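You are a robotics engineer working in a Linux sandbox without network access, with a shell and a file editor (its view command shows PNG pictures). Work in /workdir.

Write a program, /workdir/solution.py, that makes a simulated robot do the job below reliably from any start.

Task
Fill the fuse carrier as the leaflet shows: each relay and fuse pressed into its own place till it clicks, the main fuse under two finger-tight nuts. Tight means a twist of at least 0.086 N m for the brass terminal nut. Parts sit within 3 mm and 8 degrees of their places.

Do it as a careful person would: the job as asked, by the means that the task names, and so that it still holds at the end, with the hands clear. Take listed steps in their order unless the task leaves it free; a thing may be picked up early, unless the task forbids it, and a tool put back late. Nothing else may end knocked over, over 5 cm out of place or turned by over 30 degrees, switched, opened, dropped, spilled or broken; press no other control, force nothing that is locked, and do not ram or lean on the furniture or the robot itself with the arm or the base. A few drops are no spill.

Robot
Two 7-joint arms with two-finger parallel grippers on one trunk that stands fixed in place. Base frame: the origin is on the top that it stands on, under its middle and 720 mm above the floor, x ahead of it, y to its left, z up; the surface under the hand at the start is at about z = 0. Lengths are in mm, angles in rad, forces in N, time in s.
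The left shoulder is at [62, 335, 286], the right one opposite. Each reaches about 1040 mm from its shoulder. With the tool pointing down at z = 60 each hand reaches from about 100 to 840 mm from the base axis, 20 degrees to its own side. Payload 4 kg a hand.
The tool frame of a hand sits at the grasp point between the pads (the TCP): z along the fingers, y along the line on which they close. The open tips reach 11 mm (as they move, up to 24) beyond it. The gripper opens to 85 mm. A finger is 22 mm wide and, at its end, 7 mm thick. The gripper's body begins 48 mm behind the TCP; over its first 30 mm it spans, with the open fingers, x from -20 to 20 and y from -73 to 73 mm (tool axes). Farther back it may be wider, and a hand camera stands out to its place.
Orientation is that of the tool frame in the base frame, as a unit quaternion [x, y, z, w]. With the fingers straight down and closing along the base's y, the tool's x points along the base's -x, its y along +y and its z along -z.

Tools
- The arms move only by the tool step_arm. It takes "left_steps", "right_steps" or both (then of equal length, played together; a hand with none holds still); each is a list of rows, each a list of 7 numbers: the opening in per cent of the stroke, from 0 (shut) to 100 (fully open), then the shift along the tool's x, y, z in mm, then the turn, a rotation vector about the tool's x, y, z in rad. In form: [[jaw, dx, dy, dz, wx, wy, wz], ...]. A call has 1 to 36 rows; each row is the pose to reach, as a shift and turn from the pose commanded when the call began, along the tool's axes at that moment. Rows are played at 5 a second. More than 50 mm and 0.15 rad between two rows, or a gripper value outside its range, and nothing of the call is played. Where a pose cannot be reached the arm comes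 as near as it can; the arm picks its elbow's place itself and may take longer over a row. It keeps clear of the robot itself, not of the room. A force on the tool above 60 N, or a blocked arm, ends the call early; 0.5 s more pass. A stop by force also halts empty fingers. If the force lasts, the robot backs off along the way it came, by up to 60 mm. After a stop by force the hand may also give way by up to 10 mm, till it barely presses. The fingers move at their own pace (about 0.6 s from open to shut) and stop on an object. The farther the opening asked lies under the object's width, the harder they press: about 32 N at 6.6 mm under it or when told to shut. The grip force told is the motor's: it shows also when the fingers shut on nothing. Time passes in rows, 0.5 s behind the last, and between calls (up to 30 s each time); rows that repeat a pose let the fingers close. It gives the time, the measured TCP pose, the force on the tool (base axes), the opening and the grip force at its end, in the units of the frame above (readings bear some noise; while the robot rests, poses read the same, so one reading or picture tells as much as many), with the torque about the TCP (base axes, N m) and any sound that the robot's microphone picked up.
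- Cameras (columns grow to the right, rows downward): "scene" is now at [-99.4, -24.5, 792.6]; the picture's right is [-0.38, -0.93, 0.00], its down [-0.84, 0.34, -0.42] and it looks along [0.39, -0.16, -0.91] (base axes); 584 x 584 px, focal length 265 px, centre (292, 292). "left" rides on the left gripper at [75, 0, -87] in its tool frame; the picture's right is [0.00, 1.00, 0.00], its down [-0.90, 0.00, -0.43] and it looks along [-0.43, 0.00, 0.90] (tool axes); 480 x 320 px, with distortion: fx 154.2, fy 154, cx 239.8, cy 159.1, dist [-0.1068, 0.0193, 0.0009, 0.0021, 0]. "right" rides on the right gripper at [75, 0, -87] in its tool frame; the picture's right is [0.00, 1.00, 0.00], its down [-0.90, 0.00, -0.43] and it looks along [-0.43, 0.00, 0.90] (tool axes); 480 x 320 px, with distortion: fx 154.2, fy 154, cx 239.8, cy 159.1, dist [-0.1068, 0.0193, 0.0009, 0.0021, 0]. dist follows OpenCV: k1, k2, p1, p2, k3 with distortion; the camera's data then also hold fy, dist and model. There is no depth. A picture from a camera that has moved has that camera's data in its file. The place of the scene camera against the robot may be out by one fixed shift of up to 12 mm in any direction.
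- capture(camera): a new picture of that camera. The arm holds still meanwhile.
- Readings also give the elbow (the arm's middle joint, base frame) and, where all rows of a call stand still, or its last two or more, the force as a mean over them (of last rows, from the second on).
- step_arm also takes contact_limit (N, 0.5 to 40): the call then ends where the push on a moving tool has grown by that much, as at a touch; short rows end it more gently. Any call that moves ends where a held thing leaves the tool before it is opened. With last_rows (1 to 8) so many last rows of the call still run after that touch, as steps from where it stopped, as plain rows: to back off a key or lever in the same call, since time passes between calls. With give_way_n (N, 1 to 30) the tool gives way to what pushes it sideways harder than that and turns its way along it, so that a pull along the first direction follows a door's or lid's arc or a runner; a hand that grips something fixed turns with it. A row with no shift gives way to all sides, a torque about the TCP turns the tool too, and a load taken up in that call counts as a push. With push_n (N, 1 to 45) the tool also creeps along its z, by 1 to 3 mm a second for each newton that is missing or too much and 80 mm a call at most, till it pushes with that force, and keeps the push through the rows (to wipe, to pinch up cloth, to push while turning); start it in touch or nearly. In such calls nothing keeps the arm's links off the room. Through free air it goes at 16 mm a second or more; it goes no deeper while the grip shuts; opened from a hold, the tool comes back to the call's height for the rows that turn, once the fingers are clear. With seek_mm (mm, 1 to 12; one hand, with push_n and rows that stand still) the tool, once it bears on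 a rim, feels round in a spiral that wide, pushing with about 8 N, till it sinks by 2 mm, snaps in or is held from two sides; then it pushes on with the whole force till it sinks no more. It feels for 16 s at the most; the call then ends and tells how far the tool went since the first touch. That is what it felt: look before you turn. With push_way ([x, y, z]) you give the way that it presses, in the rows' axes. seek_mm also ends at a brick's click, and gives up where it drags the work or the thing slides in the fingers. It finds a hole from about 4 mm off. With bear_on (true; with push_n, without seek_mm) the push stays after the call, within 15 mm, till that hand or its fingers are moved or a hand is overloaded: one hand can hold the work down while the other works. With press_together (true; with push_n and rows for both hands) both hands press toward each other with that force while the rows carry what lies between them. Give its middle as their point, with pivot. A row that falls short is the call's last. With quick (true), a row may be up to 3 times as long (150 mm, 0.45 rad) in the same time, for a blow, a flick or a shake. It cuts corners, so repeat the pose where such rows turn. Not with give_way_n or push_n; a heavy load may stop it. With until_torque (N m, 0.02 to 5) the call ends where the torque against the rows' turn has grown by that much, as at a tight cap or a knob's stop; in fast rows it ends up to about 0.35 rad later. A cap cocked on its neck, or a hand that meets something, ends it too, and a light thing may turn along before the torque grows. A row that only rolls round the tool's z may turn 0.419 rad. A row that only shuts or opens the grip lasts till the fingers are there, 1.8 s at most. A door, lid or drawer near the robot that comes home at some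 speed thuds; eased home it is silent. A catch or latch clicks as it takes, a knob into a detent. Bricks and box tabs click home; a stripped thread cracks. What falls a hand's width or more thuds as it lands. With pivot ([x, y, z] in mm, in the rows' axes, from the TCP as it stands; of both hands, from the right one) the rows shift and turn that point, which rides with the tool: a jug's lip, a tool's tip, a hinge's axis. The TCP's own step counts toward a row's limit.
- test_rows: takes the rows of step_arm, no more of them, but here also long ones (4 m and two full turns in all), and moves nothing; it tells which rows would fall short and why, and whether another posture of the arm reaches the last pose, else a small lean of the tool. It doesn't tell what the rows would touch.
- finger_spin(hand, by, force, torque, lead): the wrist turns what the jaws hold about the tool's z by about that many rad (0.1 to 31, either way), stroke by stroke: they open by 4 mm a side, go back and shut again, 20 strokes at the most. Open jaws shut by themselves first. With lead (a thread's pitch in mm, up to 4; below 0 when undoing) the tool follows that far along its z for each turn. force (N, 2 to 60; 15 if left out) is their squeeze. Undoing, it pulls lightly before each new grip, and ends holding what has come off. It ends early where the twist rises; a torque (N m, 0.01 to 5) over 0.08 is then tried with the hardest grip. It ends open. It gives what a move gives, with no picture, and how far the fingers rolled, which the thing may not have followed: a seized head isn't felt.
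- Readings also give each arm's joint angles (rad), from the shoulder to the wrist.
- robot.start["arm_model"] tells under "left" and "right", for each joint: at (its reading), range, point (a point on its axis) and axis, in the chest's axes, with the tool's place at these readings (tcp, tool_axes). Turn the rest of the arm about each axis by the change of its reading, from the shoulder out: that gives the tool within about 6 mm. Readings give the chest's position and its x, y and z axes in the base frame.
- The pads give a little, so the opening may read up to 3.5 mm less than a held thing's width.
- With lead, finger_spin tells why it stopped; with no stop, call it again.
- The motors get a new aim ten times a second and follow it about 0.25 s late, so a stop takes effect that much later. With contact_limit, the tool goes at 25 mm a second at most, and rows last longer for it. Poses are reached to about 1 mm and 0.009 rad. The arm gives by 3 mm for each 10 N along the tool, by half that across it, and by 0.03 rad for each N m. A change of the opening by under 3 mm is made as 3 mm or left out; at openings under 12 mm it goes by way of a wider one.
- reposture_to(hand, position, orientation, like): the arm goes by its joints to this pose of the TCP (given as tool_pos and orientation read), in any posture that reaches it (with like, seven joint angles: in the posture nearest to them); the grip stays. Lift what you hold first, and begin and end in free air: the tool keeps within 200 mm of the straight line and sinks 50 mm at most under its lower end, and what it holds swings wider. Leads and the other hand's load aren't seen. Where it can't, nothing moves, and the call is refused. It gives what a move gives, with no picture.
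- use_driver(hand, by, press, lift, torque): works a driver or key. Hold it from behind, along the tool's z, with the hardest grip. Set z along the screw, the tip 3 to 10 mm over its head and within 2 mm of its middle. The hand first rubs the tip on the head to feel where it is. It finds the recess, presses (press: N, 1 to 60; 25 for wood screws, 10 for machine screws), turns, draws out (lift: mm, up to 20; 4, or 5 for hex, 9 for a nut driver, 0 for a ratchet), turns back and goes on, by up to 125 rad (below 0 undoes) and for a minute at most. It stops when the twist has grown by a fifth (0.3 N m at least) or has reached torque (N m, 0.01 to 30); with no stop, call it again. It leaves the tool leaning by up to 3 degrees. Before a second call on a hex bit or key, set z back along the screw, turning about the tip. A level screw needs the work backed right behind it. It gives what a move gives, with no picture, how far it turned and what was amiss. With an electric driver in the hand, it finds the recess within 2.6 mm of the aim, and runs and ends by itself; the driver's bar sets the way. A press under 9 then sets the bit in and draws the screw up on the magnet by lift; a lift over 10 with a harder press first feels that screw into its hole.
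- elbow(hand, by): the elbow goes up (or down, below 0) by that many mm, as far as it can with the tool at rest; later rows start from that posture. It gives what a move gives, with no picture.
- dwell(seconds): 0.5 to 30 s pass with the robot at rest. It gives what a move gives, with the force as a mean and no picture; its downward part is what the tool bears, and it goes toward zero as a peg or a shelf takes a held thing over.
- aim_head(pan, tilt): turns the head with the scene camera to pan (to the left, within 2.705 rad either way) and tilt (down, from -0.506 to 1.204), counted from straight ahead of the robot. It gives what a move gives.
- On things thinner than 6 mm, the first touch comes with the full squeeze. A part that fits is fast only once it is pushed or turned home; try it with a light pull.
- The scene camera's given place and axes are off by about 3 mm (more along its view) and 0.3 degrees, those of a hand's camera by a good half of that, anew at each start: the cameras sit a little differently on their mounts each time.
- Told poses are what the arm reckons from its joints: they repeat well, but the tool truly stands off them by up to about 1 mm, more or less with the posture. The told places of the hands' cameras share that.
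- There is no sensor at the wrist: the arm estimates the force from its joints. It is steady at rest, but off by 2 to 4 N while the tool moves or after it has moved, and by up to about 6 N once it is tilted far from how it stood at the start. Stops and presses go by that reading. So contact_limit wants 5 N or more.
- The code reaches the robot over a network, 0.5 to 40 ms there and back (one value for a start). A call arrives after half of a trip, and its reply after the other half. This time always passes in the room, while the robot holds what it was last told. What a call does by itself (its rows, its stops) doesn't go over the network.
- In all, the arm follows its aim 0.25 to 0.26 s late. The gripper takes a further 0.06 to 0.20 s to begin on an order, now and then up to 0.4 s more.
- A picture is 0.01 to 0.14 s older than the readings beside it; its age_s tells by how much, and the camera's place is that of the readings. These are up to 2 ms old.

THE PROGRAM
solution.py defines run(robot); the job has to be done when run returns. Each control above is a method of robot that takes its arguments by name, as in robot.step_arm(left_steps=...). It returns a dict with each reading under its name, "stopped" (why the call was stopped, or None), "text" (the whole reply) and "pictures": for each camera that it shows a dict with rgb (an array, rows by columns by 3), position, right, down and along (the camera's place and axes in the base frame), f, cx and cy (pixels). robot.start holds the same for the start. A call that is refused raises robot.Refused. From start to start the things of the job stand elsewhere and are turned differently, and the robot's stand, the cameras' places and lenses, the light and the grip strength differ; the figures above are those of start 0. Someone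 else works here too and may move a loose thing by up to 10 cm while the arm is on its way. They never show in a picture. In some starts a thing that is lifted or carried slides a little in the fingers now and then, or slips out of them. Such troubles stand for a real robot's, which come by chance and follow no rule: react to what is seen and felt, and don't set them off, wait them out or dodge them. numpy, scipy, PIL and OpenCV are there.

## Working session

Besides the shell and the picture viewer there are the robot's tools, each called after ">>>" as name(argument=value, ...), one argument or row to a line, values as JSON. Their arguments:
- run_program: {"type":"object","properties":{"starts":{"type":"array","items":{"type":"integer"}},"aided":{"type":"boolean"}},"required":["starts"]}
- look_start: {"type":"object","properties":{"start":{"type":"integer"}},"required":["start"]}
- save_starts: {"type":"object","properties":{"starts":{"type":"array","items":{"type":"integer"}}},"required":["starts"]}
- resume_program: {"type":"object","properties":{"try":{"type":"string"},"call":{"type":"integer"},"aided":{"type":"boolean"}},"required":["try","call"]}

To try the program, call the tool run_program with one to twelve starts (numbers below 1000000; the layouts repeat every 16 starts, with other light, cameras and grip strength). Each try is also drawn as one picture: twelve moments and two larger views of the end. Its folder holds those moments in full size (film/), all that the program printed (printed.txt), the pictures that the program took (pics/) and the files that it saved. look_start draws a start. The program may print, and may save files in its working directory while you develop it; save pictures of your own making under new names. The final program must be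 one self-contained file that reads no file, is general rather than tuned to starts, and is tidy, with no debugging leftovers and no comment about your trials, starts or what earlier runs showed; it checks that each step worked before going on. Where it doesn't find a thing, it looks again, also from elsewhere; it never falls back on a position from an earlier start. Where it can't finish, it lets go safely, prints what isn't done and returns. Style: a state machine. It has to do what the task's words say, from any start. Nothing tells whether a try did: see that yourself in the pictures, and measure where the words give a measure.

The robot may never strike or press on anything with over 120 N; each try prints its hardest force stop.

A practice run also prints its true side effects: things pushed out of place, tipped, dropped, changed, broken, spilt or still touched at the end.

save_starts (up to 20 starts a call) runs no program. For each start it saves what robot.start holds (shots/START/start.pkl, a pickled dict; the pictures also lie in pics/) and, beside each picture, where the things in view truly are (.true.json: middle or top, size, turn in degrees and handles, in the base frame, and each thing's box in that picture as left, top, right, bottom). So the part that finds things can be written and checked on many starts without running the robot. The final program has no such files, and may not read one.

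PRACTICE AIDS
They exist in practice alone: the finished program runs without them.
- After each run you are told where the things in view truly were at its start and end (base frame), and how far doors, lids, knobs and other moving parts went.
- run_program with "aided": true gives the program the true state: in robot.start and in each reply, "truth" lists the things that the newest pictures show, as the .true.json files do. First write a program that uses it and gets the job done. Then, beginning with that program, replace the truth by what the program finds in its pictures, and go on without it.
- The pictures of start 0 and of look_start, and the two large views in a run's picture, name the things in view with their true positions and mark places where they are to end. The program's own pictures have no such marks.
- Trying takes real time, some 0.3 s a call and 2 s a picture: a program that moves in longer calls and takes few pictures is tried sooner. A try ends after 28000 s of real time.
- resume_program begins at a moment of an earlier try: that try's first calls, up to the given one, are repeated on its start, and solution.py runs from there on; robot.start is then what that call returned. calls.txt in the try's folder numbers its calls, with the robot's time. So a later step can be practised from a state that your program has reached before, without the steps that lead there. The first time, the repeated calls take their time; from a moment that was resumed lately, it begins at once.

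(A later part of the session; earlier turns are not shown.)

View /workdir/tmp/a.png

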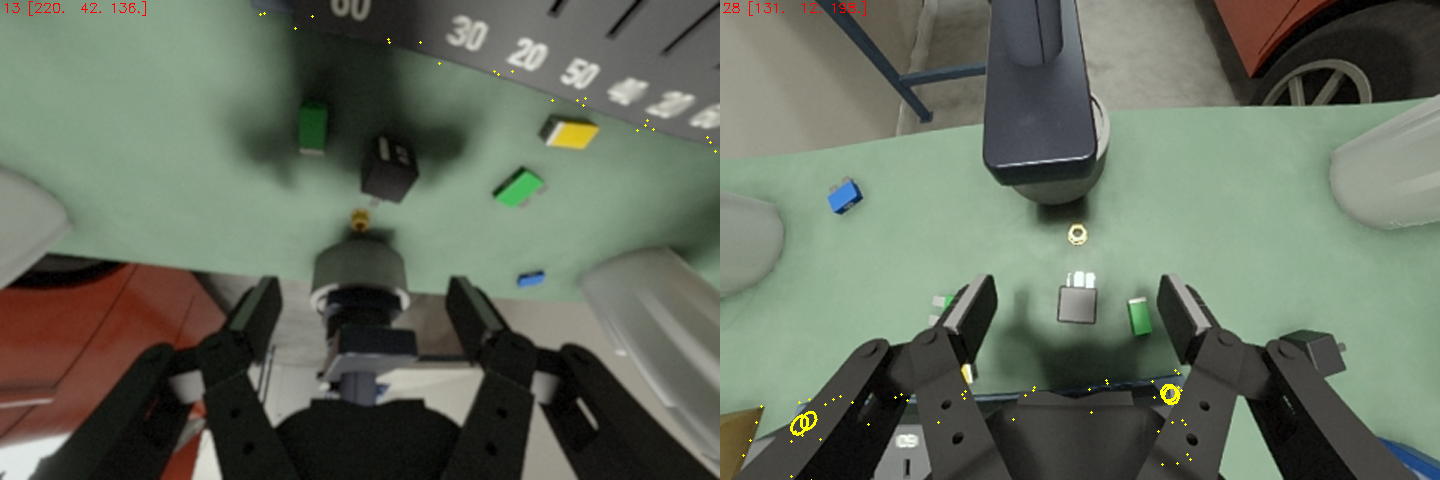

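```bash
cd /workdir && wc -l src/*.py && ls dev | tr '\n' ' ' && ls runs | tail -20 | tr '\n' ' '
```

```text
   111 src/10_base.py
   189 src/15_shapes.py
    62 src/20_chain.py
   111 src/25_room.py
   154 src/30_view.py
   159 src/35_furniture.py
   479 src/40_parts.py
   496 src/45_arm.py
   376 src/50_plan.py
    37 src/55_search.py
   502 src/60_job.py
  2676 total
Q.pkl a1.py a10.py a11.py a12.py a2.py a2.sh a3.py a4.py a5.py a6.py a7.py a8.py a9.py b1.py b2.py b3.py b4.py b5.py b6.py b7.py ba.py base.py build.py carriers.pkl dbg.py e1.py e2.py e3.py ed.py exp.py fake.py geo.py job1.py kin0.py lay.py ld.py lg.sh m2.py m3.py m4.py many.sh meas1.py mkheld.py mkset.py patch.py rec.py s1.py seat.py sh.py sum.py t1.py t10.py t11.py t12.py t13.py t2.py t3.py t4.py t5.py t6.py t7.py t8.py t9.py tr.py tumble.py v1.py v10.py v11.py v12.py v13.py v14.py v15.py v16.py v17.py v18.py v19.py v2.py v3.py v4.py v5.py v6.py v7.py v8.py v9.py w1.py w10.py w2.py w3.py w4.py w5.py w6.py w7.py w8.py w9.py x.py y1.py y10.py y11.py y2.py y3.py y4.py y5.py y6.py y7.py y8.py y9.py z1.py z10.py z11.py z12.py z13.py z2.py z3.py z4.py z5.py z6.py z7.py z8.py z9.py 027_start59 027_start70 027_start71 027_start76 027_start79 027_start80 027_start81 027_start82 027_start84 027_start85 028_start0 028_start1 028_start10 028_start2 028_start3 028_start4 028_start5 028_start6 028_start8 028_start9 
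```

```bash
cd /workdir && cat src/55_search.py
```

```text
# ---------------------------------------------------------------- searching the bench

class Search:
    """How likely each place on the bench still is to hold a part that hasn't been seen."""

    def __init__(self, room):
        self.room = room
        self.places = level_grid(pose(Z * 5), np.arange(0, room.bench[1, 0], 20), np.arange(*room.bench[:, 1], 20))
        x, y, _ = np.moveaxis(apply(inverse(room.leaflet), self.places), -1, 0)
        self.open = ((x < -10) | (np.abs(y) > 240)) & (Bulk(POST + room.columns).distance(self.places) > 10)
        x, y, _ = np.moveaxis(self.places - room.carrier[:3, 3], -1, 0)
        self.usual = (soft_box(x, 290, 30) * soft_box(y, 470, 30) + 0.02) * self.open
        self.doubt = self.usual.copy()

    def around(self, point, spread):
        return np.exp(-0.5 * ((self.places - point)[..., :2] ** 2).sum(axis=-1) / spread ** 2)

    def note(self, view):
        """Takes in what a view shows."""
        take_stock(view, self.room)
        raised = Bulk(self.room.furniture()).distance(self.places) < 4
        seen = sees_well(view, self.places) & (raised | view.shows(self.places, view.bare))
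        self.doubt *= np.where(seen, 0.05 + 0.35 * ramp(view.scale(self.places), 1.6, 2.9), 1)

    def miss(self, point, weight=1.0):
        """Notes that a part has gone from a place."""
        near = self.open * (self.around(point, 60) + 0.2 * self.around(point, 160))
        self.doubt += weight * (near + 0.01 * self.usual)

    def target(self):
        """The place to look at next, and from how far."""
        weight = blurred(self.doubt, 3.5) * self.open
        place = self.places[np.unravel_index(weight.argmax(), weight.shape)]
        self.doubt *= 1 - 0.6 * self.around(place, 70)
        return place + 20 * Z, 190 + 90 * float(ramp(weight.max(), 0.1, 0.4))
```

```bash
cd /workdir && cat src/60_job.py
```

```text
# ---------------------------------------------------------------- the job

MOST_TROUBLES = 12          # in one step
MOST_STATES = 200
PRESS_FORCES = (14.0, 20.0, 26.0, 32.0)
RESTING_FORCE = 4.0
SEAT_PLAY = 1.5             # how closely a held part's height is known
THREAD_PITCH = 1.25
MOST_STROKES = 75


class Job:
    """The state machine. Each state is a method that returns the next state, or None at the end."""

    def __init__(self, robot):
        self.rig = Rig(robot)
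        self.room, self.arms = self.rig.room, self.rig.arms
        self.search = self.planner = None
        self.to_do = list(range(len(LEAFLET)))
        self.step = None
        self.thing = None           # the part that the step works on
        self.grasp = None           # how it is held
        self.move = None            # the planned move that puts it home
        self.meeting = None
        self.goal = None            # the tool's pose at that move's end, as seen from near
        self.thread_left = None     # how far a nut that is on its stud still has to go down
        self.attempt = None         # the arm and the pose that are being tried
        self.misses = 0             # what has gone amiss since the part was taken up
        self.troubles = self.states = 0
        self.looks = 0              # places searched in this step
        self.blanks = 0             # close looks in this step that showed no part
        self.rounds = 0

    def run(self):
        state = self.survey
        while state:
            self.states += 1
            try:
                state = state()
                if self.states > MOST_STATES and state not in (None, self.give_up, self.next_step, self.finish):
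                    state = self.give_up
            except Trouble as trouble:
                print(f"{self.title(self.step)}: {trouble}")
                self.troubles, self.misses = self.troubles + 1, self.misses + 1
                state = self.recover

    @staticmethod
    def title(step):
        if step is None:
            return "looking round"
        kind, colour, x, y = LEAFLET[step]
        return f"{colour} {kind.name} for ({x:.0f}, {y:.0f})"

    @property
    def holder(self):
        return next((arm for arm in self.arms if arm.load), None)

    def go(self, move):
        """Brings an arm to the start of a move; empty fingers take their opening first."""
        self.attempt = (move.arm, move.tool)
        if not move.arm.load:
            move.arm.move(opening=move.opening)
        move.arm.travel(move.station)

    # ------------------------------------------------ getting to know the room

    def survey(self):
        """Finds the bench, the carrier, the leaflet and the rack with the head's camera."""
        room, rig = self.room, self.rig
        if self.troubles:
            rig.call("aim_head", pan=0.35 * (self.troubles % 3 - 1), tilt=1.1)
            for arm in self.arms:
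                arm.make_way([block(250, 0, 250, 100 + 40 * self.troubles, 0, 900)], 30)
        view = rig.view((rig.robot.capture(camera="scene") if self.troubles else rig.robot.start)["pictures"]["scene"])
        room.bench = find_bench(view)
        room.carrier = None if room.bench is None else find_carrier(view, room.bench)
        room.leaflet = None if room.carrier is None else find_leaflet(view, room)
        if room.leaflet is None:
            raise Trouble("the carrier and its leaflet don't show")
        room.rack = find_rack([view], room.carrier)
        return self.calibrate

    def calibrate(self):
        """Each hand looks at the carrier from three sides; that fixes the carrier and the cameras' mounts."""
        room, pictures, fits = self.room, [], []
        for arm in self.arms:
            arm.mount_error = np.eye(4)
            posture, views = overhead_posture(arm, room), []
            for roll in np.array([2.1, 0, -2.1]) * math.copysign(1, arm.joints[6]):
                arm.travel(Station(arm, None, np.append(posture[:6], roll)[None, None], np.zeros(1)))
                arm.move(opening=FULL_GAP, hold=2)
                pictures.append((arm, arm.picture(), dict(self.rig.readings)))
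                views.append(self.rig.view(pictures[-1][1], arm))
            sightings = [openings_in(view, room.carrier, 30) for view in views]
            if sorted(len(points) for points, _ in sightings)[1] < 8:
                raise Trouble(f"the {arm.hand} camera doesn't make out the carrier's sockets")
            carrier, arm.mount_error = fit_carrier(views, sightings, room.carrier, (20, 20, 0.7, 0.002, 0.002, 0.1),
                                                   (2, 2, 3, 0.005, 0.005, 0.005))
            fits.append(carrier)
        carrier = between(*fits, 0.5)
        carrier = pose((*carrier[:2, 3], CARRIER_HEIGHT), turn(Z * turn_of(carrier[:3, :3])[2]))
        shift = carrier[:3, 3] - room.carrier[:3, 3]
        room.bench, room.carrier, room.leaflet = room.bench + shift[:2], carrier, moved(room.leaflet, shift)
        rack = find_rack([self.rig.view_as_at(*picture) for picture in pictures], carrier)
        room.rack = rack if rack is not None or room.rack is None else moved(room.rack, shift)
        self.search = Search(room)
        for picture in pictures:
            self.search.note(self.rig.view_as_at(*picture))
        return self.next_step

    # ------------------------------------------------ finding and taking up a part

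    def next_step(self):
        self.troubles = self.states = self.looks = self.blanks = 0
        self.attempt = self.thread_left = None
        self.rig.clicked = False
        if not self.to_do:
            self.step = None
            return self.check_all
        self.step = self.to_do.pop(0)
        self.planner = Planner(self.rig, self.step)
        return self.find

    def find(self):
        """Chooses a loose part of the step's sort, or else looks at one more stretch of the bench."""
        sort, wanted = LEAFLET[self.step][:2], self.room.wanted()
        things = [thing for thing in self.room.loose if thing.sort == sort] or [
            thing for thing in self.room.loose
            if sort in thing.others and (thing.sort not in wanted or thing.examined <= self.looks // 12)]
        if things:
            self.thing = max(things, key=lambda thing: thing.merit - 0.2 * thing.failures)
            return self.inspect
        self.looks += 1
        station = self.planner.lookout(*self.search.target(), whim=min(self.looks / 10, 3))
        if station:
            self.go_and_look(station)
            self.search.note(station.arm.look())
        return self.find

    def go_and_look(self, station):
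        self.attempt = (station.arm, station.poses[-1])
        station.arm.travel(station)
        station.arm.move(opening=FULL_GAP, hold=2)
        self.attempt = None

    def inspect(self):
        """Looks at the chosen part from close by, from two sides; after a failure or in doubt, from new ones."""
        thing, room = self.thing, self.room
        whim, aslant = min(1.5 * (thing.failures + self.blanks), 4), thing.examined and room.in_doubt(thing)
        move = self.planner.pick(thing) if thing.kind is self.planner.kind and not (whim or aslant) else None
        in_sight = (move and room.hidden(thing.middle, move.station.poses[0]) < 0.3
                    and hand_clearance(move.station.poses[0], FULL_GAP, self.planner.fixed) > 3)
        station = move.station if in_sight else self.planner.lookout(thing.middle, 185, whim + aslant, aslant)
        thing.failures += 1
        if not station:
            room.loose.remove(thing)
            raise Trouble("no hand gets near enough to look")
        self.go_and_look(station)
        views = station.arm.look_twice(thing.middle)
        room.forget_doubles(thing)
        self.thing = found = examine(views, thing, room)
        room.loose.remove(thing)
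        if found:
            found.examined, found.failures, found.shade = thing.examined + 1, thing.failures - 1, thing.shade
            if found.colour in PLAIN:
                self.settle_colour(judge_shade(views, found))
            room.loose.append(found)
        else:
            self.blanks += 1
            self.search.miss(thing.middle, 0.7 ** self.blanks)
        self.search.note(views[0])
        if found not in room.loose or found.kind is not self.planner.kind:
            return self.find
        return self.inspect if room.in_doubt(found) else self.pick if found.sort == LEAFLET[self.step][:2] else self.find

    def settle_colour(self, votes):
        """Calls a relay grey or black by all its votes. The longer the step's sort is missed, the likelier that is."""
        self.thing.shade += votes
        leaning = self.looks / 5 * {"grey": 1, "black": -1}.get(LEAFLET[self.step][1], 0)
        colour = PLAIN[self.thing.shade + min(max(leaning, -5), 5) > 0]
        if (RELAY, colour) in self.room.wanted():
            self.thing.colour = colour

    def pick(self):
        """Takes the part up from above."""
        thing = self.thing
        move = self.planner.pick(thing) if thing.failures % 4 < 3 else None
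        thing.failures += 1
        if not move:
            return self.drag
        arm = move.arm
        self.go(move)
        arm.close_on(move.tool, move.grasp)
        self.room.loose.remove(thing)
        self.grasp, self.misses = move.grasp, 0
        if thing.kind is NUT and thing.frame[2, 2] < -0.7 and arm.gap < FLANGE_GAP:
            thing.frame = thing.frame @ pose(rotation=DOWN)
        arm.take(thing, thing.frame)
        if not arm.lift_off():
            arm.load = None
            self.room.loose.append(thing)
            raise Trouble("it sticks")
        self.attempt = None
        arm.withdraw()
        return self.carry

    def drag(self):
        """Slides a part that can't be gripped where it lies into the open, under the shut finger tips."""
        move = self.planner.dragging(self.thing)
        if not move:
            raise Trouble("there is no room to take it")
        arm, (above, start, end, away) = move.arm, move.station.poses
        self.go(move)
        arm.retreat = [above]
        if not arm.move(backed(start, -8), pace=5, contact_limit=6) or apart(arm.tool, start)[0] > 8:
            raise Trouble("the finger tips don't meet the part")
        shift = end[:3, 3] - start[:3, 3]
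        arm.retreat = [away]
        arm.push(6, moved(arm.aim, shift), hold=2, pace=2.5)
        arm.withdraw()
        self.attempt, self.thing.frame = None, moved(self.thing.frame, shift)
        return self.inspect

    # ------------------------------------------------ bringing it to its place

    def carry(self):
        """Decides whether the hand can put the part home, hands it over, or lays it down to take it anew."""
        arm = self.holder
        grasp = self.grasp = Grasp(inverse(arm.grip), arm.gap, rough=self.grasp.rough, margin=0.05)
        if self.misses >= 2:
            return self.park
        self.move = self.planner.seating(arm, grasp)
        if self.move:
            return self.line_up
        for self.move in itertools.islice(self.planner.take_overs(arm, grasp), 0, 12, 4):
            self.meeting = self.planner.meeting(arm, grasp, self.move)
            if self.meeting:
                return self.hand_over
        return self.park

    def measure_grip(self, views):
        """Brings the held part's place in the fingers up to date."""
        arm = self.holder
        arm.take(self.thing, held_frame(views, self.thing, arm.tool, arm.gap))

    def hand_over(self):
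        """The other hand takes the part by its top."""
        giver, (giving, taking), thing = self.holder, self.meeting, self.thing
        taker = giver.other
        giver.travel(giving)
        taker.move(opening=self.move.grasp.width + 14)
        taker.travel(taking, alone=True)
        self.measure_grip([giver.look(), taker.look()])
        held = Grasp(inverse(giver.grip), giver.gap, margin=0.05)
        for move in self.planner.take_overs(giver, held):
            tool = thing.frame @ move.grasp.tool
            distance, angle = apart(tool, taking.poses[-1])
            if distance < 20 and angle < 0.4 and taker.can_go_to(tool):
                break
        else:
            self.misses += 0.5
            return self.carry
        taker.close_on(tool, move.grasp)
        taker.retreat, giver.load, self.grasp = [], None, move.grasp
        giver.retreat = [backed(giver.aim, STAND_OFF)]
        giver.move(opening=held.width + 11, hold=2)
        taker.take(thing, thing.frame)
        giver.withdraw()
        self.measure_grip([taker.look(), giver.look()])
        return self.carry

    def park(self):
        """Lays the part on a free spot."""
        move = self.planner.parking(self.holder, self.grasp)
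        if not move:
            raise Trouble("there is no spot to lay it down")
        self.lay_down(move)
        return self.inspect

    def lay_down(self, move):
        arm = move.arm
        self.go(move)
        arm.retreat = [arm.aim]
        for _ in range(3):
            if arm.tool[2, 3] > move.tool[2, 3] + 2:
                arm.move(moved(move.tool, -Z), pace=6, contact_limit=6)
        self.thing.failures = 0
        self.room.loose.append(self.thing)
        arm.let_go(move.opening)

    def shift_seen(self, view, point):
        """How far the carrier shows aside from where it is thought to be at a point; that varies with the posture."""
        carrier = self.room.carrier
        view.free &= 1 - view.cover(self.room.fitted_solids() + self.thing.solids(), 1)
        seen = fit_carrier([view], [openings_in(view, carrier, 0)], carrier, (1.2, 1.2, 0.3, 0, 0, 0.006), np.zeros(6))[0]
        return (apply(seen @ inverse(carrier), point) - point) * (1, 1, 0)

    def line_up(self):
        """Over the place, measures the part in the fingers and the carrier, and comes down to just over the rim."""
        arm, move = self.holder, self.move
        self.go(move)
        arm.move(hold=2)
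        view = arm.look()
        self.measure_grip([view])
        if self.thing.colour in PLAIN:
            self.settle_colour(judge_print(view, self.thing))
        if self.thing.sort != LEAFLET[self.step][:2]:
            return self.park
        self.goal = moved(move.frame, self.shift_seen(view, move.frame[:3, 3])) @ inverse(arm.grip)
        distance, angle = apart(self.goal, move.tool)
        if distance > 6 or angle > 0.1:
            self.misses += 0.5
            return self.carry
        arm.retreat = [moved(self.goal, Z * OVER_RIM), arm.aim]
        arm.trim(moved(self.goal, Z * (self.thing.kind.entry + 8)))
        return {MAIN: self.lay_on_studs, NUT: self.set_on_stud}.get(self.thing.kind, self.press_home)

    # ------------------------------------------------ fitting it

    def height(self):
        """How far the held part still is over its seat."""
        return self.move.arm.tool[2, 3] - self.goal[2, 3]

    def lower(self):
        """Goes straight down till the part touches."""
        arm = self.move.arm
        arm.move(moved(arm.aim, -Z * (self.height() + 3)), pace=2, contact_limit=6)

    def settle(self, height):
        """Lowers the part over studs to under a height, feeling for the way where it catches."""
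        self.lower()
        for _ in range(2):
            if self.height() > height:
                self.move.arm.push(10, seek_mm=4)
                self.lower()
        if self.height() > height:
            raise Trouble(f"it stays {self.height():.0f} mm over its seat")

    def press_till_click(self, feel):
        """Pushes down ever harder till a click comes or the part is at the bottom; then eases off, for the arm is a spring.

        A part that stays up may feel for its way: at once if it doesn't give at all, else in the end.
        """
        arm, heights = self.move.arm, [self.height()]
        for force in PRESS_FORCES:
            arm.push(force, hold=4)
            heights.append(self.height())
            on_rim = heights[-1] > max(self.thing.kind.entry - 2.5, heights[0] - 0.7)
            at_bottom = heights[-2] - 0.4 < heights[-1] < SEAT_PLAY
            if self.rig.clicked or at_bottom or feel and on_rim and self.misses < 1:
                break
        if feel and not self.rig.clicked and self.height() > SEAT_PLAY:
            arm.push(PRESS_FORCES[-1], seek_mm=4)
        arm.push(RESTING_FORCE, hold=5)

    def press_home(self):
        """Pushes a relay or fuse into its socket. One that goes in without a click is pressed once more, let free."""
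        self.lower()
        self.press_till_click(feel=True)
        if not self.rig.clicked and self.height() > SEAT_PLAY:
            raise Trouble(f"no click, {self.height():.0f} mm over the seat")
        self.move.arm.let_go(self.move.opening)
        return self.done if self.rig.clicked else self.press_on_top

    def press_on_top(self):
        """Feels with the shut finger tips for a part that stands in its socket, and pushes it home or takes it out again."""
        move = self.planner.pressing()
        if not move:
            return self.find
        self.move, self.goal, arm = move, move.tool, move.arm
        self.go(move)
        arm.retreat = [moved(move.tool, Z * OVER_RIM), arm.aim]
        arm.reach(arm.retreat[0], pace=8, contact_limit=10)
        self.lower()
        there = self.height() > -SEAT_PLAY
        if there:
            self.press_till_click(feel=False)
            self.thing.frame = moved(move.frame, Z * max(self.height(), 0))
        arm.withdraw()
        if self.rig.clicked or not there:
            return self.done if self.rig.clicked else self.find
        self.room.loose.append(self.thing)
        self.troubles += 1
        return self.pick

    def lay_on_studs(self):
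        """Lowers the main fuse over both studs."""
        self.settle(4.5)
        self.move.arm.let_go(self.move.opening)
        return self.done

    def set_on_stud(self):
        """Lowers a nut till it sits on its stud's thread."""
        self.settle(2.7)
        if self.height() < -4:
            raise Trouble("the nut goes down beside its stud")
        self.thread_left = THREAD_LENGTH
        self.move.arm.let_go(self.move.opening)
        return self.tighten

    def tighten(self):
        """Turns the nut down, a sixth of a turn with each stroke, till it is tight.

        A nut that still turns lies flat between the pads. A tight one stays, and its corners wedge them apart:
        that takes some 0.25 N m, well over what is asked, and shows in the gap.
        """
        move = self.planner.wrenching()
        if not move:
            raise Trouble("there is no room to turn the nut")
        arm, firm = move.arm, 0
        self.go(move)
        arm.move(hold=2)
        shift = self.shift_seen(arm.look(), move.frame[:3, 3])
        tool, stud = moved(move.tool, shift), move.frame[:3, 3] + shift
        arm.retreat = [moved(tool, Z * OVER_RIM), arm.aim]
        arm.reach(arm.retreat[0])
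        arm.reach(swing_of(tool, stud, self.thread_left)[-1], pace=5, contact_limit=10)
        for _ in range(MOST_STROKES):
            gaps = arm.wrench(swing_of(tool, stud, self.thread_left))
            firm = firm + 1 if min(gaps) > 11 and WEDGED_GAP < max(gaps) < 16 else 0
            if firm >= 3 and self.thread_left < 2.5:
                arm.let_go(move.opening)
                return self.done
            if max(gaps) < 11 and self.thread_left == 0:
                self.thread_left = None
                self.search.miss(stud)
                raise Trouble("the nut isn't on its stud")
            sunk = -1.5 if max(gaps) > 16 else 1.5 if min(gaps) < 11 else THREAD_PITCH / 6
            self.thread_left = float(np.clip(self.thread_left - sunk, 0, 15))
        self.troubles += 4
        raise Trouble("the nut doesn't get tight")

    def done(self):
        self.room.fitted[self.step] = Thing(*LEAFLET[self.step][:2], self.room.place(self.step))
        return self.next_step

    # ------------------------------------------------ when things go wrong, and the end

    def recover(self):
        """Gets the hands into free air and takes the step up again where it stands."""
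        if self.troubles > MOST_TROUBLES + 4:
            return self.report
        if self.attempt:
            self.planner.shun(*self.attempt)
            self.attempt = None
        in_socket = False
        for arm in self.arms:
            if arm.load and (arm.gap < 5 or self.rig.clicked):
                in_socket = apart(arm.tool @ arm.grip, self.room.place(self.step))[0] < 30
                arm.load = None
                self.search.miss(arm.tool[:3, 3], 0 if self.rig.clicked else 1)
            if arm.retreat and not arm.load and arm.opening < 5:
                arm.move(opening=arm.gap + 8)
            arm.withdraw()
        if self.rig.clicked and self.step is not None:
            return self.done
        if self.troubles > MOST_TROUBLES:
            return self.give_up
        if self.step is None:
            return self.check_all if self.search else self.survey
        if in_socket and self.thing.kind not in (MAIN, NUT):
            return self.press_on_top
        return self.carry if self.holder else self.find if self.thread_left is None else self.tighten

    def give_up(self):
        """Lays down what is held, on a free spot or else on whatever lies under it, and leaves the step undone."""
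        arm = self.holder
        move = arm and self.troubles < MOST_TROUBLES + 3 and self.planner.parking(arm, self.grasp)
        if move:
            self.lay_down(move)
        elif arm:
            arm.load, arm.retreat = None, [arm.aim]
            arm.move(moved(arm.aim, -Z * arm.aim[2, 3]), pace=10, contact_limit=6)
            arm.let_go(arm.gap + 12)
        return self.finish if self.step is None else self.next_step

    def check_all(self):
        """Looks the carrier over. Steps that were left undone, or whose sockets show empty, get another round."""
        station = self.planner.lookout(apply(self.room.carrier, Y * 25), 200)
        if station:
            self.go_and_look(station)
            empty = openings_in(station.arm.look(), self.room.carrier, 0)[0][:, :2]
            for step, (kind, _, *place) in enumerate(LEAFLET):
                if kind in (RELAY, BLADE) and np.count_nonzero(np.abs(empty - place).max(axis=1) < 9) > 1:
                    self.room.fitted.pop(step, None)
        self.rounds += 1
        self.to_do = [step for step in range(len(LEAFLET)) if step not in self.room.fitted and self.rounds < 2]
        return self.next_step if self.to_do else self.finish

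    def finish(self):
        """Takes the hands clear of the work."""
        for arm in self.arms:
            arm.make_way(self.room.furniture(), 150)
        return self.report

    def report(self):
        missing = [self.title(step) for step in range(len(LEAFLET)) if step not in self.room.fitted]
        print("Not done: " + "; ".join(missing) if missing else "The carrier is filled.")


def run(robot):
    Job(robot).run()
```

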